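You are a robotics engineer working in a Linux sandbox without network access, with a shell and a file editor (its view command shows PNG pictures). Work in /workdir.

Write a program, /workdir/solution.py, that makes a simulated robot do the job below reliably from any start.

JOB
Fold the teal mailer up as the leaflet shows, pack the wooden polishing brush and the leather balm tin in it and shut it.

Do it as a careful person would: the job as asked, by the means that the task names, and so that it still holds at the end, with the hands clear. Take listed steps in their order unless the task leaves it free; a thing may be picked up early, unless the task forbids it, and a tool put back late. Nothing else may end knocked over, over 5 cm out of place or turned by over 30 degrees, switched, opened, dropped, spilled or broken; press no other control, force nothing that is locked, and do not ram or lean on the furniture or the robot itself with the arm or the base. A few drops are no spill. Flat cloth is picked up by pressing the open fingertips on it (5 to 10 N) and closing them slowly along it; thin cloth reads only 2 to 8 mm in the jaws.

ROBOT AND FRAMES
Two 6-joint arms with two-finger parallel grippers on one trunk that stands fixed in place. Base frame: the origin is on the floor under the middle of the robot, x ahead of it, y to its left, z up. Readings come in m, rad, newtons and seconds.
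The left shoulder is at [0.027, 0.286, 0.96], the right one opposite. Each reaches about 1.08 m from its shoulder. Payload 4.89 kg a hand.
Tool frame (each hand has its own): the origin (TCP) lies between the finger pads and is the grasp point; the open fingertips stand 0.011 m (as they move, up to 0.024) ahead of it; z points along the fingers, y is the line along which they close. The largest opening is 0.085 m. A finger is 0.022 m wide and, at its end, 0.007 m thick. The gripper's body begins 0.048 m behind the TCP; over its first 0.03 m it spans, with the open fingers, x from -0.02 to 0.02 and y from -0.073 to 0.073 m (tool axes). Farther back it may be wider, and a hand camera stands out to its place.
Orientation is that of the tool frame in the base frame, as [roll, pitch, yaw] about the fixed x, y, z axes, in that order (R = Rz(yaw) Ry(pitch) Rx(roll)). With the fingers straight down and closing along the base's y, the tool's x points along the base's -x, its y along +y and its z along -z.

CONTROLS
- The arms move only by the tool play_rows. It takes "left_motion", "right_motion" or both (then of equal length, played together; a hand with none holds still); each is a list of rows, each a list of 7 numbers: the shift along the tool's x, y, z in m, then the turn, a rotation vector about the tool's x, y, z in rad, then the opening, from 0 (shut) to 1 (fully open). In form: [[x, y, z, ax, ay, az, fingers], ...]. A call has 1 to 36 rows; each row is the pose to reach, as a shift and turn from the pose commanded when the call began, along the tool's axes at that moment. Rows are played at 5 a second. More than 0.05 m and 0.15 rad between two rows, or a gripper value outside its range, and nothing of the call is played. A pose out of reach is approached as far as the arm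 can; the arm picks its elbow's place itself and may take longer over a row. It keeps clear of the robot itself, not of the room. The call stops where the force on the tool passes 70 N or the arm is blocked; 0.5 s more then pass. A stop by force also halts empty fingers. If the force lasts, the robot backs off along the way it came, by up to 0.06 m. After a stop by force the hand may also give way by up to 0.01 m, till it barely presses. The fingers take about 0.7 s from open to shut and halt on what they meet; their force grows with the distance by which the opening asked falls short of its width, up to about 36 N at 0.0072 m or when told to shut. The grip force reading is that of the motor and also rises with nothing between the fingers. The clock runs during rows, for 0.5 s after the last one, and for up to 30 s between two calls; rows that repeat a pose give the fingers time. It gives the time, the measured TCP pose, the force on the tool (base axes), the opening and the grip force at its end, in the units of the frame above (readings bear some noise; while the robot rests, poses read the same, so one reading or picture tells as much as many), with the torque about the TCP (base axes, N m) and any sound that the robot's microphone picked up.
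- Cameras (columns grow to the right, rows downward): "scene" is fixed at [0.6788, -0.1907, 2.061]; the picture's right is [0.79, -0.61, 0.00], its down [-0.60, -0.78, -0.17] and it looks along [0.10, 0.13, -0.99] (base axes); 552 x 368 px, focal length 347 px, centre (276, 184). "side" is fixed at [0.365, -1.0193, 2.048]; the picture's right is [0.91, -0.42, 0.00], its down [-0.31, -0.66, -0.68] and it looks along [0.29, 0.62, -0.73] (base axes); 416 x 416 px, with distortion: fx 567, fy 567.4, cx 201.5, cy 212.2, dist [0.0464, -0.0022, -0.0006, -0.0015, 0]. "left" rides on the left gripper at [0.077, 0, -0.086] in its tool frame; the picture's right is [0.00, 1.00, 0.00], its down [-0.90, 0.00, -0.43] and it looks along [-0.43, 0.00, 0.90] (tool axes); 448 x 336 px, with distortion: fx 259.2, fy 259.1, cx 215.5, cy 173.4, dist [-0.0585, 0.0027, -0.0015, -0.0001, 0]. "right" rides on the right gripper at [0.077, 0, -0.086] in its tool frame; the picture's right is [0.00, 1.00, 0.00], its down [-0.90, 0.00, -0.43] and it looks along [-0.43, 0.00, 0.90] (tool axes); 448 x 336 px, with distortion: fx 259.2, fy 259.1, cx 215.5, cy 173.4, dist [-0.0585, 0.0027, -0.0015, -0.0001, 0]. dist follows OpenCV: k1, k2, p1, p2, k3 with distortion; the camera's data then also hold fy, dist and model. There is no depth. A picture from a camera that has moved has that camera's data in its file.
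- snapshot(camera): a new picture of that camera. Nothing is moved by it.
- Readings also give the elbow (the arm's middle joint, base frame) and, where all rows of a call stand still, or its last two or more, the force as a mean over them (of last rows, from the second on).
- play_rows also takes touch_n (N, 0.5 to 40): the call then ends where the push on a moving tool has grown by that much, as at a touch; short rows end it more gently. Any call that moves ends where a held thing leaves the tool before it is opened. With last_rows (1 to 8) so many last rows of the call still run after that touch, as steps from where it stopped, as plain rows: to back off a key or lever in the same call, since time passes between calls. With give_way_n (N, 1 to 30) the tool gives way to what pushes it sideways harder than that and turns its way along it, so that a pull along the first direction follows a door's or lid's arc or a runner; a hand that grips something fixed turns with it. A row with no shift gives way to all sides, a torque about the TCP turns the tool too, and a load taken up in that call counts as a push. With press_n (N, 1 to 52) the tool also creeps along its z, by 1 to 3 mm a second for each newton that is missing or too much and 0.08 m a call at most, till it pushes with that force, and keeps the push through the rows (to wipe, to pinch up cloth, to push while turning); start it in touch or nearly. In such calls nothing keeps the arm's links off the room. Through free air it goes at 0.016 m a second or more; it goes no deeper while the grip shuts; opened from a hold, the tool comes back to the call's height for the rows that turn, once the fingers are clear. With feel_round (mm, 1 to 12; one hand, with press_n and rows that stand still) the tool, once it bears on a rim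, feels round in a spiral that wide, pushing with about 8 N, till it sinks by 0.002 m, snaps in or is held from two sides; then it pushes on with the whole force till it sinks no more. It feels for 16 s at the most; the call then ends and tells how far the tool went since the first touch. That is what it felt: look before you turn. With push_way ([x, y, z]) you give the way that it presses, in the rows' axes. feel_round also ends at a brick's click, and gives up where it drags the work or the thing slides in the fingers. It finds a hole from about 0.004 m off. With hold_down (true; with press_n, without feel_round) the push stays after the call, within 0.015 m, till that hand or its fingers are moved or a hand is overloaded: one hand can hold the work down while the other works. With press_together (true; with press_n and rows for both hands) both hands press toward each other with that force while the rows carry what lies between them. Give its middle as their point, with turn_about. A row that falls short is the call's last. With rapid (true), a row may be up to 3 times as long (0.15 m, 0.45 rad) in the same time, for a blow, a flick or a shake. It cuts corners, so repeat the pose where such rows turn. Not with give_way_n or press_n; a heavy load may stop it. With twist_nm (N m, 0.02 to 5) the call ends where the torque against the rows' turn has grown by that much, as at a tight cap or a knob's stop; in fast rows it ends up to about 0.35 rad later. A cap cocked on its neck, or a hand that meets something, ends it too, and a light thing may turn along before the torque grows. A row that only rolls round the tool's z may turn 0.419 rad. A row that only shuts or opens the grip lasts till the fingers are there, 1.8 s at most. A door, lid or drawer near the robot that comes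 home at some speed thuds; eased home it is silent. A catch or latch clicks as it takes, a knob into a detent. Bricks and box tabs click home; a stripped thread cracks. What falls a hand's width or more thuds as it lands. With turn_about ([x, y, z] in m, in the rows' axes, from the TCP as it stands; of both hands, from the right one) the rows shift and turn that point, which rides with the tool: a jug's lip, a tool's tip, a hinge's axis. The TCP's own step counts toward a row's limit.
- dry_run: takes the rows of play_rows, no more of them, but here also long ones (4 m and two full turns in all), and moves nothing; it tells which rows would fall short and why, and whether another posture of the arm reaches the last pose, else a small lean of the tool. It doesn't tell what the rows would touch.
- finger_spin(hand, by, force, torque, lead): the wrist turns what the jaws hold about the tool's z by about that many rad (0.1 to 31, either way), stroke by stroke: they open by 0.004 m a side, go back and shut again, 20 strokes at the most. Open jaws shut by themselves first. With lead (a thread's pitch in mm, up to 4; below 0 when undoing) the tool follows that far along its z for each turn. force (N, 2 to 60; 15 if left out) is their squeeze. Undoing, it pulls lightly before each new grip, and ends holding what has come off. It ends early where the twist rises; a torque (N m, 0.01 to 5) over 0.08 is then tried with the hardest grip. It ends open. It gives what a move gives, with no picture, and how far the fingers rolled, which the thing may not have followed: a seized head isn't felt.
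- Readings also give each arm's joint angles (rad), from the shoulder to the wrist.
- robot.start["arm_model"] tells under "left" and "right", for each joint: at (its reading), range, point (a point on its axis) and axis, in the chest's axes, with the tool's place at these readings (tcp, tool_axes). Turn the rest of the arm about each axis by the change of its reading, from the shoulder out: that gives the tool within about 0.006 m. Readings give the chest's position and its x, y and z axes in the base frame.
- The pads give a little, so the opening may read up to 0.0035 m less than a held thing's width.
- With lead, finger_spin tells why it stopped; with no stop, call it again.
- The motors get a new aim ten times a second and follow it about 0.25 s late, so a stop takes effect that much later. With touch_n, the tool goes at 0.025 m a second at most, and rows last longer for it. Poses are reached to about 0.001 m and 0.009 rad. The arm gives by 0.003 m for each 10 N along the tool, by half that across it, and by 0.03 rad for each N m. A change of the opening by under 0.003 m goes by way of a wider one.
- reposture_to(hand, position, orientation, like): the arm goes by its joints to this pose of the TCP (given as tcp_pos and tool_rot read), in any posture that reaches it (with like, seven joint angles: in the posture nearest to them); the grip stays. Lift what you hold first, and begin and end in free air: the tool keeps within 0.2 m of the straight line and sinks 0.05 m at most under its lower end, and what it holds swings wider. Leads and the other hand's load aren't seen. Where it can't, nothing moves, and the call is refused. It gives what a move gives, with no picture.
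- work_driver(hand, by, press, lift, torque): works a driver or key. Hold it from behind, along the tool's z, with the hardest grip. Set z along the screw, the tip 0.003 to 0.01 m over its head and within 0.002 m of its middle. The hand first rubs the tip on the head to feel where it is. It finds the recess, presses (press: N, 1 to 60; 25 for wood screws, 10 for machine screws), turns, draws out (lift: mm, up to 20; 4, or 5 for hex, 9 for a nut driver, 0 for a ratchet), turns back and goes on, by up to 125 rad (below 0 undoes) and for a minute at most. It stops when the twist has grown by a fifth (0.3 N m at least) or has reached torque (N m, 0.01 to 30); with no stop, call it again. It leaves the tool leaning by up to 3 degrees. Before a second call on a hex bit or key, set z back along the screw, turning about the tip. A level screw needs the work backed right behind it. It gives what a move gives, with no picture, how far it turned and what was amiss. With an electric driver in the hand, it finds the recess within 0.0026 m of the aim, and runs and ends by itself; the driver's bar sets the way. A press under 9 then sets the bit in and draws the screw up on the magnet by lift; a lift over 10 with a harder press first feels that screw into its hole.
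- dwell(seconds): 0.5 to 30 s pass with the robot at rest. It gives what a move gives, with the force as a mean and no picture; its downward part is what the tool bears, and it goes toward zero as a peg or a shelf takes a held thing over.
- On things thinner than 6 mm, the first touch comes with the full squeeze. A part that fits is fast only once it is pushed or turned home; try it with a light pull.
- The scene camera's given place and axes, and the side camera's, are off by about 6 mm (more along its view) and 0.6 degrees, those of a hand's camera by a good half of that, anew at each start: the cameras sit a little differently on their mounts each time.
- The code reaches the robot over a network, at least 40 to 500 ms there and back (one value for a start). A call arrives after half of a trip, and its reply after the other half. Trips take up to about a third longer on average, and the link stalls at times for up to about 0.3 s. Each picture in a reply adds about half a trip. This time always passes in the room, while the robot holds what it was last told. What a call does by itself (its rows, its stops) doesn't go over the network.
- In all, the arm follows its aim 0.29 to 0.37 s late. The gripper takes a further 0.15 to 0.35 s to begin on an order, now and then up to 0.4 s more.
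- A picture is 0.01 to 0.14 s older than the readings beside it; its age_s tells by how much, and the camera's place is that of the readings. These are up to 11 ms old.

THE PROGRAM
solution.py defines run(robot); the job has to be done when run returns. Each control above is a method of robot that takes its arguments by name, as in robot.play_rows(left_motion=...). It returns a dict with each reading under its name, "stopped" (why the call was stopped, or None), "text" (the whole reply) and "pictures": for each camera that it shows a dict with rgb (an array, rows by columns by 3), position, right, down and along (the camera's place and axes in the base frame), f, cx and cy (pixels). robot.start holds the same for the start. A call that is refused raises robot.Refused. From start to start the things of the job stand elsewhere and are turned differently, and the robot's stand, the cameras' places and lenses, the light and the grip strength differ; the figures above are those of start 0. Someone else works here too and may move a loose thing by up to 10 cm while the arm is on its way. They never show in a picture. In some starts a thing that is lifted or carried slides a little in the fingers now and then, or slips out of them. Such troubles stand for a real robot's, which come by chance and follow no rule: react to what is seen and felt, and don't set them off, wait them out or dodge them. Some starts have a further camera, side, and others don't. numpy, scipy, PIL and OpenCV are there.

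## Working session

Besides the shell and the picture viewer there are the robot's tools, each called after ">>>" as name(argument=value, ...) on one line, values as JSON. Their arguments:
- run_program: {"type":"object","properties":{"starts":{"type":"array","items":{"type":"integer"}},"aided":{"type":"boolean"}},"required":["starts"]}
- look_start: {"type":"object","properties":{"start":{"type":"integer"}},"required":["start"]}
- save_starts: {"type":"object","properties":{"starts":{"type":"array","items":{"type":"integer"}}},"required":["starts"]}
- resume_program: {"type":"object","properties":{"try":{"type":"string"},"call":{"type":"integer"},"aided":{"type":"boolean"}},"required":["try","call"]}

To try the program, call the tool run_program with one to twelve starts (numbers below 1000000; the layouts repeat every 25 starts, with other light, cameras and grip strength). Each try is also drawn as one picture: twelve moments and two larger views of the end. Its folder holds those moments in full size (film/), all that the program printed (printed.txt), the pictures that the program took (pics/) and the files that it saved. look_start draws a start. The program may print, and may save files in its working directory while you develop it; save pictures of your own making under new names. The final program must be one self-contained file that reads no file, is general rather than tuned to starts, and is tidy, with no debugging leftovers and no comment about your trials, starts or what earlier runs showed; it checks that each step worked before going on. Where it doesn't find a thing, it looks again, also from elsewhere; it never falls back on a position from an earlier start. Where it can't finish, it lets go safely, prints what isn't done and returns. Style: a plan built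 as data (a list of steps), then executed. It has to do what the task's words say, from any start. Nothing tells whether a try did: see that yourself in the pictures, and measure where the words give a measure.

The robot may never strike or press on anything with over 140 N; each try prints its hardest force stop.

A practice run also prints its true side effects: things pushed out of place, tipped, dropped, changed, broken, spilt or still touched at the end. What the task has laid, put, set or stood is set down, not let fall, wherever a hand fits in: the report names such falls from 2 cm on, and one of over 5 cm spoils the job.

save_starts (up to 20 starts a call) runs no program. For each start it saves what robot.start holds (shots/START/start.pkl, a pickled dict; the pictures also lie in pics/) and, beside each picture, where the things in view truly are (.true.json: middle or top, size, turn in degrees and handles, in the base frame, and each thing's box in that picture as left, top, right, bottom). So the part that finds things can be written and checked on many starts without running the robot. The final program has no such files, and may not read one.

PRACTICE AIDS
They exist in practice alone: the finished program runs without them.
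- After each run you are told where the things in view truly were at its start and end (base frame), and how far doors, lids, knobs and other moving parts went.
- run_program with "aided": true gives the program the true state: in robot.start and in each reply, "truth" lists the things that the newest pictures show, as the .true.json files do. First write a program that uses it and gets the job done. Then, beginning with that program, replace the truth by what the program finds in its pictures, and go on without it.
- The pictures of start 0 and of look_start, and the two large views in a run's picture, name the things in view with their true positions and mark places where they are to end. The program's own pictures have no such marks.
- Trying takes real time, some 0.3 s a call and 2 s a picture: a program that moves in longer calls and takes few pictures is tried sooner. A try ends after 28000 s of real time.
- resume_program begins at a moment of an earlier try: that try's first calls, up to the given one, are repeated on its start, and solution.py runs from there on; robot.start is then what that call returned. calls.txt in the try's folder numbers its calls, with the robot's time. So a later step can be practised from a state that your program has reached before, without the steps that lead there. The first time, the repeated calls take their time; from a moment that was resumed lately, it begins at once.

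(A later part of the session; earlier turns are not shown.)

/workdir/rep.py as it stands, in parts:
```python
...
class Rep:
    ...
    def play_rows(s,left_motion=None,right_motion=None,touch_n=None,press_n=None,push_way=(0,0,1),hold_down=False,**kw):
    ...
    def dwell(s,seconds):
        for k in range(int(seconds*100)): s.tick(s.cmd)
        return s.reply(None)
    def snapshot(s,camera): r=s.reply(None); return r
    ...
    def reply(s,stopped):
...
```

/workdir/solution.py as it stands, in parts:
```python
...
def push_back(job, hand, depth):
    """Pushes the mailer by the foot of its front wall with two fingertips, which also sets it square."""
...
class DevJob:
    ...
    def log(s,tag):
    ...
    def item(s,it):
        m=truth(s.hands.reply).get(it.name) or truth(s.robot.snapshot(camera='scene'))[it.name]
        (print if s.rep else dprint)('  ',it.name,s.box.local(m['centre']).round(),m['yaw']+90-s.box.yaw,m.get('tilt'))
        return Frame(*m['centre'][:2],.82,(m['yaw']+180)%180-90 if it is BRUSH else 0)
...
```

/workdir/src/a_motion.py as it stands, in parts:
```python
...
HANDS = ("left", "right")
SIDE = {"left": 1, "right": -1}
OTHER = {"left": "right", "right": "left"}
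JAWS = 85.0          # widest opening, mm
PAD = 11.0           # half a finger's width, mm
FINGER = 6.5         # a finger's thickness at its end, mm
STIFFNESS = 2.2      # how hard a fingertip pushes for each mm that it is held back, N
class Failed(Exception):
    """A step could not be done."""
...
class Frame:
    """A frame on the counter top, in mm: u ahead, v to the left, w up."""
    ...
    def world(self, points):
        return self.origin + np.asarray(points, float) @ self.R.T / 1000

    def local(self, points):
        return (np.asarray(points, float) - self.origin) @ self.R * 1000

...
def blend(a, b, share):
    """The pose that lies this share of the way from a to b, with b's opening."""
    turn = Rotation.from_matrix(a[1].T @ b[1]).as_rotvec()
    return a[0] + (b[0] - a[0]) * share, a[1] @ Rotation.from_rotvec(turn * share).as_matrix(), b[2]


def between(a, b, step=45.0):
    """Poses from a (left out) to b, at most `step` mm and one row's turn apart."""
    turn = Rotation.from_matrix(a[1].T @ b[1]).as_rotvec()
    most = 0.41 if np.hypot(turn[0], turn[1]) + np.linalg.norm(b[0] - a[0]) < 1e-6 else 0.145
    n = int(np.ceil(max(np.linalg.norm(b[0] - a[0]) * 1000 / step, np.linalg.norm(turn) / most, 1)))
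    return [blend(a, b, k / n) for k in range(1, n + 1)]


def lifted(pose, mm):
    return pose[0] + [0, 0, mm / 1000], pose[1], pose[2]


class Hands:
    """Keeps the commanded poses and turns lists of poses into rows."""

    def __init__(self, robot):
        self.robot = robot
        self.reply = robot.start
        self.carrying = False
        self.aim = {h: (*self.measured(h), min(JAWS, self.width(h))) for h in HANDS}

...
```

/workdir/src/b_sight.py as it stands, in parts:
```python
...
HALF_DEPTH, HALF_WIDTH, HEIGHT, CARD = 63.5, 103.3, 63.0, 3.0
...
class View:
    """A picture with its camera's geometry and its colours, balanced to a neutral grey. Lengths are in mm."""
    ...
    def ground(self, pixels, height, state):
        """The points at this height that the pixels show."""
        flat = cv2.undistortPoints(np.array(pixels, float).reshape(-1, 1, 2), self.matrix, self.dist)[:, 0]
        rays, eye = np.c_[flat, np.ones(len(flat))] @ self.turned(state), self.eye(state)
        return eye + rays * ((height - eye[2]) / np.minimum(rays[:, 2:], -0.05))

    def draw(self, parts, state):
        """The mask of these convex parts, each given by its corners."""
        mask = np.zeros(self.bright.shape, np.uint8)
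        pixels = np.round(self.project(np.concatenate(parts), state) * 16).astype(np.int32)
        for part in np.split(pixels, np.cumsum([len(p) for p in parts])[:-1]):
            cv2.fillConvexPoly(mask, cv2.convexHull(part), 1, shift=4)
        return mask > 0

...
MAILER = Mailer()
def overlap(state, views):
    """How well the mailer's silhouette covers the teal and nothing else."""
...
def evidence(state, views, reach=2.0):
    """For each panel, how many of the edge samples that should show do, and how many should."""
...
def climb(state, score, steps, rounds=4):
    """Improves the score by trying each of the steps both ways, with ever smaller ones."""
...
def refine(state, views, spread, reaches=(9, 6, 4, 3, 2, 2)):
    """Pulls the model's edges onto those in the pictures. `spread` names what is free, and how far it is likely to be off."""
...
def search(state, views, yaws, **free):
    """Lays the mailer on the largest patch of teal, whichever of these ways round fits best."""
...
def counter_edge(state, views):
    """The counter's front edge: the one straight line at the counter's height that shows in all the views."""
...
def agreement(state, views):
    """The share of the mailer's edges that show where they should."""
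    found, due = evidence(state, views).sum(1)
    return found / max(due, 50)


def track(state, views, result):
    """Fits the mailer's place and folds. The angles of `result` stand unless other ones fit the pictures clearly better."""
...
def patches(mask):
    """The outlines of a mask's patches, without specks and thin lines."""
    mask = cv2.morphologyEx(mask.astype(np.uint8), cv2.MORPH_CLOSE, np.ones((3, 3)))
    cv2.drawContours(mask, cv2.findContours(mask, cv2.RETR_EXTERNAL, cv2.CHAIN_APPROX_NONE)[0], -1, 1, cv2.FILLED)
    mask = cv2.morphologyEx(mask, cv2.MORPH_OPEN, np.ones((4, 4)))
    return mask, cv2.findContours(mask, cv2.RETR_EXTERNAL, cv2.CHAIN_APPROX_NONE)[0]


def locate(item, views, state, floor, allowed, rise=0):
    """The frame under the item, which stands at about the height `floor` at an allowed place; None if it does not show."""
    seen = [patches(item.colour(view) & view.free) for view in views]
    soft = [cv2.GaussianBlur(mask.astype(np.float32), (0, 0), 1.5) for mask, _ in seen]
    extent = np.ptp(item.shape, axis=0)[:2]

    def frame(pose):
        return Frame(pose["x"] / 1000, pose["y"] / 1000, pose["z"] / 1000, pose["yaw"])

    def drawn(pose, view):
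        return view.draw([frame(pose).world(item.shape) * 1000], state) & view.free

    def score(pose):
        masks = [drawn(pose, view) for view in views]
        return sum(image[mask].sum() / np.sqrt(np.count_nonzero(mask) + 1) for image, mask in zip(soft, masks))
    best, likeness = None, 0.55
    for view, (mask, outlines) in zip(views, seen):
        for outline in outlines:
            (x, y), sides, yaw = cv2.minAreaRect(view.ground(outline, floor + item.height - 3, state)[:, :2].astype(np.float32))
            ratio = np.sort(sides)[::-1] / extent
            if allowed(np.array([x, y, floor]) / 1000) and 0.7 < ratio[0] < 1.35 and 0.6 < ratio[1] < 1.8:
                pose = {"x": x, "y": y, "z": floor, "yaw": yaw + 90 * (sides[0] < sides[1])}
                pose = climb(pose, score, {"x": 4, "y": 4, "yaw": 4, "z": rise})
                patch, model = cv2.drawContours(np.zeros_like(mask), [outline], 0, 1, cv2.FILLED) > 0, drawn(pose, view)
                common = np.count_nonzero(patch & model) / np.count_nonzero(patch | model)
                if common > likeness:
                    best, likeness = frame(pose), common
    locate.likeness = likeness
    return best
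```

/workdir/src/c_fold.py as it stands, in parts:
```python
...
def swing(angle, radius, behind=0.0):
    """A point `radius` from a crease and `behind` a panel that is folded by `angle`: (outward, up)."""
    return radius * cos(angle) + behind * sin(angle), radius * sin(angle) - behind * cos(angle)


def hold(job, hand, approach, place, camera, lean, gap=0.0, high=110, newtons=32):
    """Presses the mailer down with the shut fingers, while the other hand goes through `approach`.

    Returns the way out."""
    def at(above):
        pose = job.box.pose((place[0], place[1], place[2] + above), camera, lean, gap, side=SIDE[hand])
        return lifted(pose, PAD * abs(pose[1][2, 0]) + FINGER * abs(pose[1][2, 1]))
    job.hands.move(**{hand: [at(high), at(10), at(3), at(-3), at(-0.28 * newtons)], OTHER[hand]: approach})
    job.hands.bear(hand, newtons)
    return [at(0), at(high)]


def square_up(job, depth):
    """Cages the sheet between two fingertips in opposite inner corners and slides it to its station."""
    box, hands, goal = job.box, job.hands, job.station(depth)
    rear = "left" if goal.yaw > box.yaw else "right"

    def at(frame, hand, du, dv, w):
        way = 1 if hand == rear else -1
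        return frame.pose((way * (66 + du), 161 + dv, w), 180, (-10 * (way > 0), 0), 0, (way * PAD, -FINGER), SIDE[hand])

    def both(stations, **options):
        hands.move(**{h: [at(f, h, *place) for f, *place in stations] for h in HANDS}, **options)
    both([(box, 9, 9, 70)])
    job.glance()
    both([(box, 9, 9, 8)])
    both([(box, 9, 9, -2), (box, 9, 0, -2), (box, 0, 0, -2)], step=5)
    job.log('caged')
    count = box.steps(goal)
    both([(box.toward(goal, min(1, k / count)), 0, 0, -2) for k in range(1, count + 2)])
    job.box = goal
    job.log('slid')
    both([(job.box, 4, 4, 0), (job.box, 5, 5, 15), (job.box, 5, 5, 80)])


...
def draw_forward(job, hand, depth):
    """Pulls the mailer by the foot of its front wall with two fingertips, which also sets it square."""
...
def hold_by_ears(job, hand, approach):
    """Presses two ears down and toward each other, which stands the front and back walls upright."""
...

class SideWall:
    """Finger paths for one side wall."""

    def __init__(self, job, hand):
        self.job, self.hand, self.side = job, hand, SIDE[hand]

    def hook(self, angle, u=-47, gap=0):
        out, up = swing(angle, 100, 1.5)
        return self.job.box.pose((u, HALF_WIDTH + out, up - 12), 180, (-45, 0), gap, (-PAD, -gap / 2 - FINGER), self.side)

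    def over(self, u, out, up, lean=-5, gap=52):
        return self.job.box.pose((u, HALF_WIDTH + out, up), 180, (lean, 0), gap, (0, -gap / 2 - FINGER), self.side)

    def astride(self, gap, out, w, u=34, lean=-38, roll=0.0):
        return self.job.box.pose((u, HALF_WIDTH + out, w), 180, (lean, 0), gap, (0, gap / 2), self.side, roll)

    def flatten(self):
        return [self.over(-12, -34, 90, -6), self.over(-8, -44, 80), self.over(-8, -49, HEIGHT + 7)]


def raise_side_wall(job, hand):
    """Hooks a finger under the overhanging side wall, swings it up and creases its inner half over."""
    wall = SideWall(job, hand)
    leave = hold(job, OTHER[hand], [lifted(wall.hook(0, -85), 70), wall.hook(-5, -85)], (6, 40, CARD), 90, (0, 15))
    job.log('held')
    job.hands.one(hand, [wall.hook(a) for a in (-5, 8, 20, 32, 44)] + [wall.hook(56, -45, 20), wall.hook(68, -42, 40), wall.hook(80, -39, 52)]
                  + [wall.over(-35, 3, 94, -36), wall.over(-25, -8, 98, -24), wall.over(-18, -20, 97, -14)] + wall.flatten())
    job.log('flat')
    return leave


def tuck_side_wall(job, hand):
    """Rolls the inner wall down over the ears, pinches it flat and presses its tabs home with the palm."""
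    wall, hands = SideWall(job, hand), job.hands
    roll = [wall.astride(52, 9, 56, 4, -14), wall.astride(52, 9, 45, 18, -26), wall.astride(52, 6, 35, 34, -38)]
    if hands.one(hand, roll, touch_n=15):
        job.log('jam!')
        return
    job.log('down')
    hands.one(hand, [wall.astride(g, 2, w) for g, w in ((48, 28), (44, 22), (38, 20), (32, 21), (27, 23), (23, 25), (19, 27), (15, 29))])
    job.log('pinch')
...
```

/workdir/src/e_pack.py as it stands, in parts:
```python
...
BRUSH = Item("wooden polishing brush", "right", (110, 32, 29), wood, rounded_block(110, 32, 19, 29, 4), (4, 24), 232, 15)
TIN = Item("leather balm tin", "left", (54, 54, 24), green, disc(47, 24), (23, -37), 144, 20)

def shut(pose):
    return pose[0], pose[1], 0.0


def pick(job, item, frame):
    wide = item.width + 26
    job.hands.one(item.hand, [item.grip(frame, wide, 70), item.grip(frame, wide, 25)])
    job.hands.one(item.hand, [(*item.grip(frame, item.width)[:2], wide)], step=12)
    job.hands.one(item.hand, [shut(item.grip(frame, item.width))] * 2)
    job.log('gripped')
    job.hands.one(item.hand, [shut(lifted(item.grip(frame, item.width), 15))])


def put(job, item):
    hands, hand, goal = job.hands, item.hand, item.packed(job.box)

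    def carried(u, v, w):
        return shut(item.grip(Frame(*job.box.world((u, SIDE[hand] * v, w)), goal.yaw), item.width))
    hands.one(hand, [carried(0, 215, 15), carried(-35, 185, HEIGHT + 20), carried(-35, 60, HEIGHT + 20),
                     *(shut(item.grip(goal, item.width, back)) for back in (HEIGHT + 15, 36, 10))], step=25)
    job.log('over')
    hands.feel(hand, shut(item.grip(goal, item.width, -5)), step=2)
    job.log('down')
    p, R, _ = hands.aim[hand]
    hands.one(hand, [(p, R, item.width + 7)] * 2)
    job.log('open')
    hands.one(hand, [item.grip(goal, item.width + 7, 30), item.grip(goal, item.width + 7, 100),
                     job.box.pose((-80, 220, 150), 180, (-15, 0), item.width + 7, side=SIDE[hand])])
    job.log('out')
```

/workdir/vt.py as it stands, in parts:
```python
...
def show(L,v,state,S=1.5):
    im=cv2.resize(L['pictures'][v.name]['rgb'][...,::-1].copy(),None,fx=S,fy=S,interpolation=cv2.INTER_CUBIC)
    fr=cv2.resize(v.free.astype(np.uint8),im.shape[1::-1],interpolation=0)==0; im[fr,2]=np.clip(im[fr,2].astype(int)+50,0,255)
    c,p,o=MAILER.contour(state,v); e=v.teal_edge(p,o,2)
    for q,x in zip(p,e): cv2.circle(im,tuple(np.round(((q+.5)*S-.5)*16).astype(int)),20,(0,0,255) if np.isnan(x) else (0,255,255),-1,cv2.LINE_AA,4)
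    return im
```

```bash
cd /workdir && grep -h -o -i "\(stopped\|STOP\|jam\|touch\)[^\[]*" runs/*/printed.txt runs/*/log.txt 2>/dev/null | sed 's/[0-9][0-9.]*/N/g' | cut -c1-170 | sort | uniq -c | sort -rn | head -12; grep -h "^down\|^pinch" runs/030_start8/log.txt runs/030_start1/log.txt | sed 's/.* w //' | cut -c1-200; sed -n 1,200p rep.py | grep -n "def \|stopped" | cut -c1-220
```

```text
     13 stops so far: N, the hardest at N N
     10 stopped in row N (left hand): the force on the tool changed 
      9 stopped in row N (right hand): the force on the tool changed
      8 touch N 
      2 stopped in row N (right hand): the force on the tool passed 
      2 stopped in row N (left hand): the force on the tool passed i
      2 STOP stopped in row N (right hand): the force on the tool changed by as much as was asked; the commanded pose now lies on the row's line, as far along as the tool got
      1 touch N
      1 stopped', 'text', 't', 'left_tcp_pos', 'left_tool_rot', 'left_contact_force', 'left_wrist_torque', 'left_width', 'left_grasp_force', 'left_joint angles', 'left_elbow', 'r
      1 stopped in row N (right hand): the force on the tool passed stops so far: N, the hardest at N N
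      1 stopped in row N (right hand): the force on the tool changed by as much as was asked; the commanded pose now lies on the row's line, as far along as the tool got
      1 stopped in row N (left hand): the held thing left the tool; 
53 40 
22 40 
0 63 
0 73 
85 32 stopped in row 8 (right hand): the force on the tool changed
0 85 stopped in row 8 (left hand): the force on the tool changed 
0 86 
0 80 
52 42 
15 42 
0 52 
0 15 
85 32 stopped in row 7 (right hand): the force on the tool changed
53 85 stopped in row 8 (left hand): the force on the tool changed 
0 64 
0 48 
7:def sym(P): return P+[(u,-v) for u,v in P]
10:def fl(P,su=1,sv=1): return [(u*su,v*sv) for u,v in P]
23:def S(a): return ' '.join(f'{x:.6g}' for x in np.ravel(a))
24:def build(box,brush,tin,muf,mut,muc):
26:    def mesh(V): meshes.append(f'<mesh name="m{len(meshes)}" vertex="{S(np.array(V)/1000)}"/>'); return f'm{len(meshes)-1}'
27:    def body(n):
33:    def hand(h):
65:    def __init__(s,box=(0.689,-0.041,0.035),brush=(0.834,-0.378,0),tin=(0.765,0.296),muf=0.7,mut=0.4,muc=0.4,plateau=1.0,verbose=True):
76:    def force(s,h):
78:    def pose(s,h): b=s.d.body(h); return b.xpos.copy(), b.xmat.reshape(3,3).copy()
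79:    def tick(s,aim,dt=0.01):
113:    def arms(s):
130:    def play_rows(s,left_motion=None,right_motion=None,touch_n=None,press_n=None,push_way=(0,0,1),hold_down=False,**kw):
131:        M={h:np.array(r,float) for h,r in zip(H,(left_motion,right_motion)) if r is not None}; c0=dict(s.cmd); s.sound=[]; stopped=None
141:        def creeping():
154:                    if np.linalg.norm(s.force(h))>70: stopped='force'
155:                    if touch_n and np.linalg.norm(s.force(h)-f0[h])>touch_n: stopped='the force on the tool changed by as much as was asked'
156:                if stopped: break
157:            if stopped:
161:            if press_n and not stopped:
165:        return s.reply(stopped)
166:    def dwell(s,seconds):
169:    def snapshot(s,camera): r=s.reply(None); return r
170:    def boxpose(s):
172:    def reply(s,stopped):
173:        r={'stopped':stopped,'t':s.d.time,'text':' '.join(s.sound),'pictures':{}}
182:    def report(s):
184:    def render(s,eye,at,W=330,Hh=270,f=520):
194:    def keep(s,tag=''):
198:    def sheet(s,cols=4,out='/workdir/v/m.png'):
```

```bash
cd /workdir && cat tr.py t14.py; head -c 600 runs/030_start1/calls.txt; tail -3 runs/030_start1/calls.txt; ls runs/030_start1 | head -40 | tr '\n' ' '
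```

```text
import sys
from rr import *
g=load(); exec(open(sys.argv[1]).read(),g); r=Rep(box=(0.73,-0.089,0.02),muf=.75,mut=.4); r.views=[(-.6,.1,.35)]
g['run'](r)
import rep,sys
from rr import *
from multiprocessing import Pool
def one(a):
    muf,tab,mode=a; rep.TABS=tab
    g=load(); g['dprint']=lambda *a:0; r=restore('S',muf=muf,mut=.4); j=job(r,g,False); H=j.hands; w=g['SideWall'](j,'left'); out=[]
    r.L[r.names.index('left inner wall')]*=1.6; r.m.jnt_range[r.j[r.names.index('left wall top')],1]=np.radians(98)
    def st():
        q={n:np.degrees(r.d.qpos[a]) for n,a in zip(r.names,r.qa)}; out.append(f"lo{q['left outer wall']:.0f} lt{q['left wall top']:.0f} li{q['left inner wall']:.0f} w{H.width('left'):.0f} tilt{r.boxpose()[2]:.1f} F{H.force('left').round()}"+r.report()[11:].replace('left ','').replace(' wall','').split('right')[0].split('|')[0])
    H.one('left',[w.astride(52,9,56,4,-14),w.astride(52,9,45,18,-26),w.astride(52,6,35,34,-38)]); r.report()
    Z=lambda p:(p[0],p[1],0)
    H.one('left',[w.astride(g_,2,h) for g_,h in ((48,28),(44,22),(38,20),(32,21),(27,23),(23,25),(19,27),(15,29))]); st()
    if mode=='roll':
        for k in (5,10,15,20): H.one('left',[Z(w.astride(18,2,29,roll=k))]*2); st()
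    if mode=='rise':
        for k in (33,37,41): H.one('left',[Z(w.astride(18,2,k))]*2); st()
    if mode=='neg':
        for k in (-5,-10,5): H.one('left',[Z(w.astride(18,2,29,roll=k))]*2); st()
    if mode=='cycle':
        for k in range(3):
            H.one('left',[w.astride(27,2,25),w.astride(27,2,19)]);  H.one('left',[w.astride(g_,2,h) for g_,h in ((23,21),(19,24),(15,27))]+[Z(w.astride(15,2,30))]*2); st()
    if mode=='pitch':
        for k in (-30,-42,-30): H.one('left',[Z(w.astride(18,2,29,lean=k))]*2); st()
    if mode[0]=='w':
        for k in range(3):
            H.one('left',[Z(w.astride(16,2,29,lean=l,roll=q)) for l,q in {'w1':((-30,-6),(-43,-6),(-30,5),(-38,0)),'w2':((-30,0),(-44,0),(-30,0),(-38,0)),'w3':((-38,-8),(-38,6),(-30,0),(-44,0),(-38,0))}[mode]]); st()
    return f'{a}\n  '+'\n  '.join(out)
if __name__=='__main__':
    for l in Pool(2).map(one,[(m,t,k) for m,t in ((1.3,1.),(1.5,1.4)) for k in ('w1','w2','w3')]): print(l)
1 3.2 s play_rows
2 3.6 s snapshot
3 4.1 s snapshot
4 8.4 s play_rows
5 8.8 s snapshot
6 9.2 s snapshot
7 12.6 s play_rows
8 12.9 s snapshot
9 13.4 s snapshot
10 13.9 s snapshot
11 16.8 s play_rows
12 18.1 s dwell
13 19.8 s play_rows
14 22.4 s play_rows
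15 22.7 s snapshot
16 23.3 s snapshot
17 24.8 s play_rows
18 27.0 s play_rows
19 30.8 s play_rows
20 32.5 s play_rows
21 34.9 s play_rows
22 35.3 s snapshot
23 35.8 s snapshot
24 36.2 s snapshot
25 41.4 s play_rows
26 43.0 s play_rows
27 44.5 s play_rows
28 46.3 s play_rows
29 48.4 s play_rows
30 51.4 s play_rows
31 54.0 s play_rows
32 57.0 s p205 436.1 s snapshot
206 436.6 s snapshot
207 437.1 s snapshot
calls.txt film film.png log.txt look01.pkl look02.pkl look03.pkl look04.pkl look05.pkl look06.pkl look07.pkl look08.pkl look09.pkl look10.pkl look11.pkl look12.pkl look13.pkl look14.pkl look15.pkl look16.pkl look17.pkl look18.pkl look19.pkl look20.pkl look21.pkl look22.pkl look23.pkl look24.pkl pics printed.txt solution.py 
```

```bash
cd /workdir && cp -r src src_old2 && python3 - <<'E'
s=open('src/a_motion.py').read()
s=s.replace("import re\n\n","import re\nfrom typing import Callable, NamedTuple\n\n")
i=s.index('class Hands:')
s=s[:i]+'''def shut(pose):
    return pose[0], pose[1], 0.0


class Hands:
    """Keeps the commanded poses and turns lists of poses into rows."""

    def __init__(self, robot):
        self.robot = robot
        self.reply = robot.start
        self.aim = {h: (*self.measured(h), min(JAWS, self.width(h))) for h in HANDS}
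        self.trail = []         # both hands' poses, row by row, since they last stood clear
        self.bearing = {}       # how hard a hand that holds the work down is to press
        self.carrying = False
        self.clicks = 0

    def measured(self, hand):
        return (np.array(self.reply[hand + "_tcp_pos"]),
                Rotation.from_euler("xyz", self.reply[hand + "_tool_rot"]).as_matrix())

    def width(self, hand):
        return self.reply[hand + "_width"] * 1000

    def force(self, hand):
        return np.array(self.reply.get(hand + "_mean force", self.reply[hand + "_contact_force"]))

    def move(self, left=None, right=None, step=45.0, may_stop=False, **options):
        """Takes each hand through its list of poses, both at once. True if a touch ended the move, as allowed."""
        paths = {}
        for hand, poses in zip(HANDS, (left, right)):
            if poses:
                stations = [self.aim[hand]] + list(poses)
                paths[hand] = [p for a, b in zip(stations, stations[1:]) for p in between(a, b, step)]
                self.bearing.pop(hand, None)
        rows = [{hand: path[min(k, len(path) - 1)] for hand, path in paths.items()}
                for k in range(max(map(len, paths.values())))]
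        for first in range(0, len(rows), 36):
            done = first + self.play(rows[first:first + 36], options)
            stopped = self.reply["stopped"]
            if stopped and "left the tool" in stopped and not self.carrying:
                for hand, newtons in list(self.bearing.items()):
                    self.bear(hand, newtons)
                rest = {hand: [row[hand] for row in rows[done:]] for hand in paths}
                return self.move(**rest, step=step, may_stop=may_stop, **options)
            if stopped and "left the tool" not in stopped and (may_stop or "touch_n" in options):
                return True
            if stopped:
                raise Failed(stopped.split(";")[0])
        return False

    def play(self, rows, options):
        """Plays one call. Returns how many of its rows were completed."""
        motions = {}
        for hand in rows[0]:
            p0, R0, _ = self.aim[hand]
            motions[hand + "_motion"] = [
                [*map(float, R0.T @ (p - p0)), *map(float, Rotation.from_matrix(R0.T @ R).as_rotvec()), gap / JAWS]
                for p, R, gap in (row[hand] for row in rows)]
        self.reply = self.robot.play_rows(**motions, **options)
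        self.clicks += self.reply["text"].count("click")
        stopped = self.reply["stopped"]
        if stopped or "out of reach" in self.reply["text"]: dprint('   STOP', (stopped or self.reply["text"])[:250], self.force('left').round(), self.force('right').round())
        number = re.search(r"row (\\d+)", stopped or "")
        done = int(number.group(1)) - 1 if number else 0 if stopped else len(rows)
        self.trail += [{**self.aim, **row} for row in rows[:done]]
        for hand in HANDS if stopped else rows[0]:
            goal = rows[min(done, len(rows) - 1)].get(hand, self.aim[hand])
            p, R = self.measured(hand)
            free = np.linalg.norm(self.force(hand)) < 2.5
            astray = np.linalg.norm(p - goal[0]) > 0.004
            if stopped:
                self.aim[hand] = p - (0 if free else self.force(hand) / STIFFNESS / 1000), R, goal[2]
            else:
                self.aim[hand] = blend(goal, (p, R, goal[2]), free * (1.0 if astray else 0.4))
        return done

    def one(self, hand, poses, **options):
        return self.move(**{hand: poses}, **options)

    def wait(self, seconds):
        self.reply = self.robot.dwell(seconds=seconds)

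    def bear(self, hand, newtons):
        """Shifts the aim of a hand that rests on something till it presses straight down with this force."""
        for _ in range(3):
            excess = self.force(hand) - [0, 0, newtons]
            if np.linalg.norm(excess) < 0.15 * newtons + 1:
                break
            p, R, gap = self.aim[hand]
            shift = np.clip(excess / STIFFNESS * [0.7, 0.7, 1], -8, 8) / 1000
            self.one(hand, [(p + shift, R, gap)] * 3)
        self.bearing[hand] = newtons

    def retrace(self):
        """Backs both hands out along the way they came."""
        way, self.carrying = self.trail[::-1], False
        for first in range(0, len(way), 12):
            self.move(**{hand: [poses[hand] for poses in way[first:first + 12]] for hand in HANDS}, may_stop=True)
        self.trail = []
'''
open('src/a_motion.py','w').write(s)

s=open('src/c_fold.py').read()
s=s.replace('''    """Presses the mailer down with the shut fingers, while the other hand goes through `approach`.

    Returns the way out."""''','''    """Presses the mailer down with the fingertips, while the other hand goes through `approach`. Returns the way out."""''')
s=s.replace('''    both([(box, 9, 9, 70)])
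    job.glance()
''','''    both([(box, 9, 9, 70)])
    if not job.glance():
        return
''')
i=s.index('class SideWall:')
s=s[:i]+'''class SideWall:
    """Finger paths for one side wall, given by how far out from its foot the inner or outer finger stands."""

    def __init__(self, job, hand):
        self.job, self.hand, self.side = job, hand, SIDE[hand]

    def hook(self, angle, u=-47, gap=0):
        out, up = swing(angle, 100, 1.5)
        return self.job.box.pose((u, HALF_WIDTH + out, up - 12), 180, (-45, 0), gap, (-PAD, -gap / 2 - FINGER), self.side)

    def over(self, u, out, up, lean=-5, gap=52):
        return self.job.box.pose((u, HALF_WIDTH + out, up), 180, (lean, 0), gap, (0, -gap / 2 - FINGER), self.side)

    def astride(self, gap, out, w, u=34, lean=-38, roll=0.0):
        return self.job.box.pose((u, HALF_WIDTH + out, w), 180, (lean, 0), gap, (0, gap / 2), self.side, roll)

    def way_up(self):
        """The approach and the stroke that stand the wall up and lay its inner half over the ears, from how it is now."""
        outer, top = (self.job.state[f"{self.hand} {name}"] for name in ("outer wall", "wall top"))
        flatten = [self.over(-12, -34, 90, -6), self.over(-8, -44, 80), self.over(-8, -49, HEIGHT + 7)]
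        if outer < 25:
            return ([lifted(self.hook(0, -85), 70), self.hook(-5, -85)],
                    [self.hook(a) for a in (-5, 8, 20, 32, 44)]
                    + [self.hook(56, -45, 20), self.hook(68, -42, 40), self.hook(80, -39, 52)]
                    + [self.over(-35, 3, 94, -36), self.over(-25, -8, 98, -24), self.over(-18, -20, 97, -14)] + flatten)
        if top < 36:
            return ([self.over(-8, 60, 170), self.over(-8, 55, 92)],
                    [self.over(-8, 25, 93), self.over(-8, 0, 95), self.over(-8, -20, 95)] + flatten)
        return ([self.astride(70, 70, 130, 0, -8, 38), self.astride(70, 62, 46, 0, -8, 38)],
                [self.astride(gap, out, w, 0, -8, roll) for gap, out, w, roll in (
                    (70, 35, 45, 38), (68, 18, 46, 34), (62, 6, 48, 26), (56, 3, 52, 15), (52, 3, 58, 5))])


def crease_side(job, hand):
    """Hooks a finger under the overhanging side wall, swings it up and creases its inner half over."""
    wall, hands = SideWall(job, hand), job.hands
    approach, stroke = wall.way_up()
    leave = hold(job, OTHER[hand], approach, (6, 40, CARD), 90, (0, 15))
    job.log('held')
    hands.one(hand, stroke)
    job.log('flat')
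    hands.wait(3)
    hands.one(hand, [wall.over(-8, -34, 90), wall.over(-8, -8, 98), wall.over(-8, 25, 95), wall.over(-8, 55, 92)])
    hands.one(OTHER[hand], leave)


def lock_side(job, hand):
    """Rolls the side wall's inner half down over the ears, pinches it flat and presses its tabs home with the palm."""
    wall, hands, holder = SideWall(job, hand), job.hands, OTHER[hand]
    approach, stroke = wall.way_up()
    if job.state[holder + " outer wall"] > 75:
        leave = hold(job, holder, approach, (6, 40, CARD), 90, (0, 15))
    else:
        leave = hold_by_ears(job, holder, approach)
    job.log('held')
    hands.one(hand, stroke)
    job.log('flat')
    hands.clicks = 0
    if hands.one(hand, [wall.astride(52, 9, 56, 4, -14), wall.astride(52, 9, 45, 18, -26), wall.astride(52, 6, 35)], touch_n=15):
        raise Failed("the inner wall caught on the way down")
    job.log('down')
    pinch = ((48, 28), (44, 22), (38, 20), (32, 21), (27, 23), (23, 25), (19, 27), (15, 29))
    hands.one(hand, [wall.astride(gap, 2, w) for gap, w in pinch] + [shut(wall.astride(15, 2, 29))] * 2)
    job.log('pinch')
    for _ in range(5):
        if hands.width(hand) < 13:
            break
        rocking = ((-30, -6), (-43, -6), (-30, 5), (-38, 0))
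        hands.one(hand, [shut(wall.astride(16, 2, 29, lean=lean, roll=roll)) for lean, roll in rocking])
        job.log('rocked')
    p, R, _ = wall.astride(10, 1.5, 10)
    for newtons in (42, 50, 56) if hands.width(hand) < 17 else ():
        hands.one(hand, [(p, R, 15), (p, R, 15), (p, R, 0)], may_stop=True)
        job.log('shut')
        hard = hands.aim[hand][0] - [0, 0, (newtons - hands.force(hand)[2]) / STIFFNESS / 1000]
        hands.one(hand, [(hard, R, gap) for gap in (0, 0, 0, 7, 11, 15, 22)], may_stop=True)
        job.log('pressed')
        if hands.clicks:
            break
    if not hands.clicks:
        hands.trail = hands.trail[:-1]
    hands.one(hand, [lifted((p, R, 22), 12), lifted((p, R, 36), 25), lifted((p, R, 36), 80)])
    job.log('rel')
    hands.one(holder, leave)
'''
s=s.replace('''    if not hands.clicks:
        hands.trail = hands.trail[:-1]
''','')
open('src/c_fold.py','w').write(s)

s=open('src/e_pack.py').read()
i=s.index('def shut(pose)')
s=s[:i]+'''def lies_inside(item, frame, box):
    """Whether the item lies on the mailer's floor, clear of where the flap and the wings come down."""
    u, v, _ = box.local(frame.world(item.shape * [item.length, item.width, 0] / [*np.ptp(item.shape, axis=0)[:2], 1])).T
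    return u.min() > -54 and u.max() < 62 and abs(v).max() < 88


def pick(job, item):
    """Finds the item, takes aim from close by and grips it."""
    hands, hand = job.hands, item.hand
    frame = job.find(item)
    inside = job.over_floor(frame.origin)
    bearing = item.packed(job.box).yaw if inside else job.edge.yaw
    for back in (150, 70, 70, 70, 70):
        turn = (frame.yaw - bearing + 90) % 180 - 90 if item.length > item.width else 0
        aimed = Frame(*frame.origin, bearing + turn)
        hands.one(hand, [item.grip(aimed, JAWS, back + 30 * inside)])
        frame = locate(item, job.views(hand), job.state, aimed.origin[2] * 1000, job.within_reach)
        if frame is None:
            raise Failed(f"the {item.name} is not where it was")
        job.log_item(item, frame, back)
        if back < 100 and np.linalg.norm(frame.origin - aimed.origin) < 0.008:
            break
    frame.yaw = aimed.yaw + ((frame.yaw - aimed.yaw + 90) % 180 - 90 if item.length > item.width else 0)
    wide, grip = item.width + (12 if inside else 26), item.grip(frame, item.width)
    hands.one(hand, [item.grip(frame, wide, 70), item.grip(frame, wide, 24)])
    if hands.one(hand, [(*grip[:2], wide)], step=5, touch_n=10):
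        raise Failed(f"a finger met something beside the {item.name}")
    hands.one(hand, [shut(grip)] * 2)
    job.log('gripped')
    if abs(hands.width(hand) - item.width + 2) > 6:
        raise Failed(f"the {item.name} is not squarely in the jaws")
    hands.carrying = True
    hands.one(hand, [shut(lifted(grip, 15))])
    return inside


def put(job, item, from_inside):
    """Carries the item in over the rim, sees how it sits in the jaws and sets it down on the floor."""
    hands, hand, goal = job.hands, item.hand, item.packed(job.box)

    def carried(u, v, w):
        return shut(item.grip(Frame(*job.box.world((u, SIDE[hand] * v, w)), goal.yaw), item.width))

    def above(height):
        return shut(item.grip(goal, item.width, height))
    way_in = [carried(0, 215, 15), carried(-35, 185, HEIGHT + 20), carried(-35, 60, HEIGHT + 20), above(HEIGHT + 15)]
    hands.one(hand, way_in * (not from_inside) + [above(36)], step=25)
    job.log('over')
    if hands.width(hand) < item.width - 10:
        raise Failed(f"the {item.name} has slipped out")
    due = Frame(*goal.world((0, 0, 36)), goal.yaw)
    slid = locate_near(item, job.views(*HANDS), job.state, due).origin - due.origin
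    dprint('   slid', (slid * 1000).round(1))
    if np.linalg.norm(slid[:2]) > 0.004:
        goal = Frame(*(goal.origin - np.clip(slid, -0.02, 0.02) * [1, 1, 0]), goal.yaw)
    hands.one(hand, [above(36), above(12 - min(0, slid[2] * 1000))])
    hands.one(hand, [above(-7)], step=2, touch_n=4)
    job.log('down')
    p, R, _ = hands.aim[hand]
    hands.carrying = False
    hands.one(hand, [(p, R, item.width + 7)] * 2)
    job.log('open')
    hands.one(hand, [item.grip(goal, item.width + 7, 30), item.grip(goal, item.width + 7, 100),
                     job.box.pose((-80, 220, 150), 180, (-15, 0), item.width + 7, side=SIDE[hand])])
    job.log('out')


def pack(job, item):
    hands = job.hands
    try:
        put(job, item, pick(job, item))
    except Failed:
        if hands.width(item.hand) < item.width - 10 or "left the tool" in (hands.reply["stopped"] or ""):
            p, R, _ = hands.aim[item.hand]
            hands.carrying = False
            hands.one(item.hand, [(p - R[:, 2] * 0.11, R, item.width)])
            hands.trail = []
        raise
'''
open('src/e_pack.py','w').write(s)

s=open('src/b_sight.py').read()
i=s.index('def locate(')
s=s[:i]+'''def locate_near(item, views, state, guess, rise=6):
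    """The frame under the item that fits its colour best, starting from a guess; `rise` 0 keeps its height."""
    soft = [cv2.GaussianBlur(patches(item.colour(view) & view.free)[0].astype(np.float32), (0, 0), 1.5) for view in views]

    def frame(pose):
        return Frame(pose["x"], pose["y"], pose["z"], pose["yaw"])

    def score(pose):
        masks = [view.draw([frame(pose).world(item.shape) * 1000], state) & view.free for view in views]
        return sum(image[mask].sum() / np.sqrt(np.count_nonzero(mask) + 1) for image, mask in zip(soft, masks))
    pose = dict(zip(("x", "y", "z", "yaw"), (*guess.origin, guess.yaw)))
    return frame(climb(pose, score, {"x": 0.004, "y": 0.004, "z": rise / 1000, "yaw": 4}))


def locate(item, views, state, floor, allowed):
    """The frame under the item, which stands at the height `floor` at an allowed place; None if it does not show."""
    best, likeness = None, 0.45
    for view in views:
        mask, outlines = patches(item.colour(view) & view.free)
        for outline in outlines:
            (x, y), sides, yaw = cv2.minAreaRect(view.ground(outline, floor + item.height - 3, state)[:, :2].astype(np.float32))
            long, wide = np.sort(sides)[::-1] / np.ptp(item.shape, axis=0)[:2]
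            frame = Frame(x / 1000, y / 1000, floor / 1000, yaw + 90 * (sides[0] < sides[1]))
            if allowed(frame.origin) and 0.7 < long < 1.35 and 0.4 < wide < 1.8:
                frame = locate_near(item, views, state, frame, rise=0)
                patch = cv2.drawContours(np.zeros_like(mask), [outline], 0, 1, cv2.FILLED) > 0
                model = view.draw([frame.world(item.shape) * 1000], state) & view.free
                common = np.count_nonzero(patch & model) / np.count_nonzero(patch | model)
                if common > likeness:
                    best, likeness = frame, common
    return best
'''
open('src/b_sight.py','w').write(s)

open('src/f_job.py','w').write('''

TABLE_HEIGHT = 760.0    # where the search for the counter's height begins, mm
WORK_SIDE = -35.0       # the mailer is folded this far to the left of the robot's middle, mm
OVERVIEW = ((-110, 120, 280), 140, (-23, 19))     # where the hands wait and watch: place, camera's bearing, lean
SURVEY = (((0, 120, 230), 90, (0, 10)), ((-10, 140, 230), 220, (0, 0)), OVERVIEW)


class Job:
    """What the robot knows of the mailer, the counter and its cameras, and its ways of finding out."""

    def __init__(self, robot):
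        self.robot, self.hands = robot, Hands(robot)
        self.state = {**dict.fromkeys(["x", "y", "yaw", *MAILER.names], 0.0), "z": TABLE_HEIGHT}
        self.edge = None
        self.sights = []

    @property
    def box(self):
        return Frame(*(self.state[key] / 1000 for key in "xyz"), self.state["yaw"])

    @box.setter
    def box(self, frame):
        self.state.update(x=frame.origin[0] * 1000, y=frame.origin[1] * 1000, yaw=frame.yaw)

    def station(self, depth, beside=None):
        """The place square to the counter's edge and this far behind it."""
        return Frame(*self.edge.world((depth, self.edge.local(beside.origin)[1] if beside else WORK_SIDE, 0)), self.edge.yaw)

    def over_floor(self, point):
        u, v, _ = self.box.local(point)
        return abs(u) < HALF_DEPTH and abs(v) < HALF_WIDTH

    def within_reach(self, point):
        u, v, _ = self.edge.local(point)
        return 0 < u < 480 and abs(v) < 600

    def views(self, *names):
        return [View(name, self.robot.snapshot(camera=name)["pictures"][name], self.hands.width(name) if name in HANDS else None)
                for name in names]

    def stand(self, place, camera, lean):
        """Brings both open hands to mirrored posts above the mailer."""
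        frame = Frame(*self.box.origin, 0)
        self.hands.move(**{hand: [frame.pose(place, camera, lean, JAWS, side=SIDE[hand])] for hand in HANDS})
        self.hands.trail = [dict(self.hands.aim)]

    def look(self, result=None):
        """Stands back and sees how the mailer is now; `result` is what the last step should have changed."""
        for _ in range(3):
            self.stand(*OVERVIEW)
            self.sights = self.views(*HANDS)
            state = track(self.state, self.sights, result or {})
            self.log_look(state, result)
            if agreement(state, self.sights) > 0.6:
                self.state = state
                return
            self.state = search(self.state, self.views("scene"), self.state["yaw"] + np.arange(-60, 61, 15))
            if not self.within_reach(self.box.origin):
                break
        raise Failed("the mailer does not show as it should")

    def glance(self):
        """Whether the mailer still lies where it was seen, judged from where the hands are."""
        views = self.views(*HANDS)
        seen = refine(self.state, views, {"x": 10, "y": 10, "yaw": 5})
        dprint('   glance', round(agreement(seen, views), 2), [round(seen[k] - self.state[k], 1) for k in ("x", "y", "yaw")])
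        return agreement(seen, views) > 0.45 and all(abs(seen[key] - self.state[key]) < 3 for key in ("x", "y", "yaw"))

    def packed(self, item):
        """Where the last look shows the item in the mailer, or None."""
        return locate(item, self.sights, self.state, self.state["z"] + CARD, self.over_floor)

    def find(self, item):
        """Looks for the item in the mailer, then on the counter: from afar, then with its hand from several posts."""
        frame = self.packed(item) or locate(item, self.views("scene"), self.state, self.state["z"], self.within_reach)
        for u, v in ((40, 290), (130, 420), (-60, 220), (-60, 420)):
            if frame is None:
                post = Frame(*self.box.origin, 0).pose((u, v, 300), 180, (0, 0), JAWS, side=SIDE[item.hand])
                self.hands.one(item.hand, [post])
                frame = locate(item, self.views(item.hand), self.state, self.state["z"], self.within_reach)
        if frame is None:
            raise Failed(f"the {item.name} is nowhere to be seen")
        return frame


def spot_sheet(job):
    """Finds the flat mailer roughly, taking the arms out of the way if they hide it."""
    for aside in (None, 400, 560):
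        if aside:
            stance = Frame(0.45, 0, 1.15, 0)
            job.hands.move(**{hand: [stance.pose((0, aside, 0), 180, (-20, 0), JAWS, side=SIDE[hand])] for hand in HANDS})
        for name in ("scene", *HANDS):
            views = job.views(name)
            state = search(job.state, views, range(-180, 180, 15), z=40)
            state = refine(state, views, {"x": 50, "y": 50, "z": 50, "yaw": 20})
            found, due = evidence(state, views).sum(1)
            if found > max(120, 0.6 * due):
                return state
    raise Failed("the mailer is nowhere to be seen")


def survey(job):
    """Views the flat mailer from all sides. Its known shape gives the counter's height and how the cameras sit."""
    job.state = spot_sheet(job)
    views = []
    for post in SURVEY:
        job.stand(*post)
        views += job.views(*HANDS)
    state = climb(job.state, lambda trial: overlap(trial, views), {"x": 16, "y": 16, "z": 8, "yaw": 4})
    state = refine(state, views, {"x": 50, "y": 50, "z": 20, "yaw": 20})
    views += job.views("scene")
    mounts = {(name, k): (2.5 if k < 3 else 0.25) * (1 if name in HANDS else 2.5) for name in (*HANDS, "scene") for k in range(6)}
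    state = refine(state, views, {"x": 50, "y": 50, "z": 20, "yaw": 20, **mounts}, (9, 9, 6, 4, 3, 2, 2))
    dprint('survey', {k: round(state[k], 1) for k in ("x", "y", "z", "yaw")}, [round(agreement(state, [v]), 2) for v in views])
    if min(agreement(state, [view]) for view in views[:-1]) < 0.7:
        raise Failed("the views of the mailer do not agree")
    job.state, job.edge = state, counter_edge(state, views)
    dprint('edge', job.edge.origin, job.edge.yaw)


def bring(job, depth, slack, turn):
    """Slides the mailer till it lies `depth` behind the counter's edge and square to it, within `slack` mm and `turn` degrees."""
    for _ in range(5):
        u, v, _ = job.edge.local(job.box.origin)
        askew = abs(job.box.yaw - job.edge.yaw)
        if abs(u - depth) < slack and askew < turn and abs(v - WORK_SIDE) < 30 + 90 * (job.state["back wall"] > 30):
            return
        if job.state["front wall"] < 30:
            square_up(job, depth)
        elif u - depth > max(slack / 2, 5 * (askew - turn)):
            draw_forward(job, "right", depth)
        else:
            push_back(job, "right", max(depth, u + 5 * askew + 10))
        job.look()
    raise Failed("the mailer would not slide into place")
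''')

open('src/g_plan.py','w').write('''

class Step(NamedTuple):
    what: str
    action: Callable
    arguments: tuple = ()
    station: tuple = ()     # where the mailer has to lie first: depth behind the edge, slack (mm), slack (degrees)
    result: dict = {}       # the crease angles that the step leaves
    slack: float = 16.0     # how many degrees these may fall short
    inside: tuple = ()      # what has to lie in the mailer afterwards


def ears(side, angle):
    return {f"{side} front ear": angle, f"{side} back ear": angle}


def side_wall(side, outer, top, inner):
    return {f"{side} outer wall": outer, f"{side} wall top": top, f"{side} inner wall": inner}


PLAN = [
    Step("find the mailer", survey),
    Step("raise the back wall", raise_back_wall, (), (66, 7, 4), {"back wall": 77}),
    Step("raise the front wall", raise_front_wall, (), (66, 9, 10), {"front wall": 79}),
    Step("fold the right ears in", fold_ears, ("right",), (66, 40, 15), ears("right", 80)),
    Step("fold the left ears in", fold_ears, ("left",), (66, 40, 15), ears("left", 80)),
    Step("crease the left side wall", crease_side, ("left",), (32, 4, 2), side_wall("left", 52, 20, 13)),
    Step("lock the left side wall", lock_side, ("left",), (32, 30, 10),
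         {"front wall": 89, "back wall": 86, **ears("left", 90), **side_wall("left", 90, 93, 87)}),
    Step("lock the right side wall", lock_side, ("right",), (32, 9, 4), {**ears("right", 90), **side_wall("right", 90, 93, 87)}),
    Step("fold the left wing in", fold_wing, ("left",), (78, 12, 6), {"left wing": 101}, 11),
    Step("fold the right wing in", fold_wing, ("right",), (78, 20, 10), {"right wing": 101}, 11),
    Step("crease the tuck flap", fold_tuck_flap, ("right",), (78, 20, 10), {"tuck flap": 44}, 10),
    Step("pack the polishing brush", pack, (BRUSH,), (78, 30, 12), inside=(BRUSH,)),
    Step("pack the balm tin", pack, (TIN,), (78, 30, 12), inside=(TIN,)),
    Step("shut the lid", shut_lid, ("right",), (78, 30, 12), {"back wall": 91, "lid": 91, "tuck flap": 88}, 7),
]
TRIES = 4


def shortfall(job, step):
    """What the last look shows to be missing from the step's result."""
    folds = [f"the {name} stands at {job.state[name]:.0f} degrees" for name, angle in step.result.items()
             if job.state[name] < angle - step.slack]
    things = [f"the {item.name} does not lie well in the mailer" for item in step.inside
              for frame in [job.packed(item)] if frame is None or not lies_inside(item, frame, job.box)]
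    return folds + things


def perform(job, step):
    """Does the step and checks it, several times if need be. True if it is done."""
    for _ in range(TRIES):
        troubles = []
        try:
            if step.station:
                bring(job, *step.station)
            step.action(job, *step.arguments)
        except (Failed, job.robot.Refused) as trouble:
            troubles.append(str(trouble))
            job.hands.retrace()
        if job.edge:
            if step.station:
                job.look(step.result)
            missing = shortfall(job, step)
            if not missing:
                return True
            troubles += missing
        print(f"Trying to {step.what}: {'; '.join(troubles)}.")
    return False


def run(robot):
    job, left_to_do = Job(robot), list(PLAN)
    try:
        while left_to_do and perform(job, left_to_do[0]):
            left_to_do.pop(0)
    except (Failed, robot.Refused) as trouble:
        print(f"Stopping: {trouble}.")
    if left_to_do:
        print("Not done: " + ", ".join(step.what for step in left_to_do) + ".")
    else:
        print("The mailer is folded, packed and shut.")
''')
E
cat > devu.py <<'E'
import builtins, pickle
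def dprint(*a):
    with open('log.txt','a') as f: builtins.print(*a,file=f)
SHN={n:(''.join(w[0] for w in n.split()) if n[:4] in('left','righ') else n[0].upper()) for n in MAILER.names[1:]}
def _truth(r): return {t['name']:t for t in r.get('truth',[])}
def _tr(s):
    T=_truth(s.hands.reply); m=T.get('teal mailer')
    if not m: return ''
    return f" TRUE {s.box.local(m['centre']).round().astype(int).tolist()},{m['yaw']+90-s.box.yaw:.0f} "+' '.join(f"{k}={T[t]['now']:.0f}" for n,k in SHN.items() for t in ['teal mailer '+n.replace('wing','lid wing')] if t in T and abs(T[t]['now'])>1.5)
def _log(s,tag):
    r=s.hands.reply
    dprint(f"{tag} t={r.get('t',0):.0f}",'L',s.hands.force('left').round().astype(int).tolist(),'R',s.hands.force('right').round().astype(int).tolist(),*[h[0]+str(d.round().astype(int).tolist()) for h in HANDS for d in [(s.hands.measured(h)[0]-s.hands.aim[h][0])*1000] if abs(d).max()>1.5],f"w {s.hands.width('left'):.0f} {s.hands.width('right'):.0f}",*[l[:110] for l in r['text'].split('\n') if 'heard' in l],_tr(s))
def _look(s,st,res):
    s.n=getattr(s,'n',0)+1
    dprint(f"== look{s.n} t={s.hands.reply['t']:.0f} {st['x']:.0f},{st['y']:.0f},{st['yaw']:.1f} a={agreement(st,s.sights):.2f}",' '.join(f'{k}={st[n]:.0f}' for n,k in SHN.items() if abs(st[n])>3),_tr(s))
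    pickle.dump(dict(before=s.state,state=st,result=res),open(f'state{s.n:02d}.pkl','wb'))
Job.log=_log; Job.log_look=_look
Job.log_item=lambda s,it,f,b: dprint('   ',it.name,b,(f.origin*1000).round(1),round(f.yaw,1))
E
cat > mku.sh <<'E'
#!/bin/bash
# dev build with logs; optional extra file
cat src/[a-y]_*.py devu.py $1 > solution.py; python3 -m py_compile solution.py
E
chmod +x mku.sh; ./mku.sh; python3 -m pyflakes solution.py 2>&1 | head; wc -l solution.py
```

```text
python3.13: No module named pyflakes
1245 solution.py
```

```bash
cd /workdir && sed -i 's/(), (66, 9, 10), {"front wall": 79})/(), (66, 25, 20), {"front wall": 79})/; s/(66, 40, 15), ears/(66, 40, 22), ears/' src/g_plan.py && ./mku.sh
```

```text
(no output)
```

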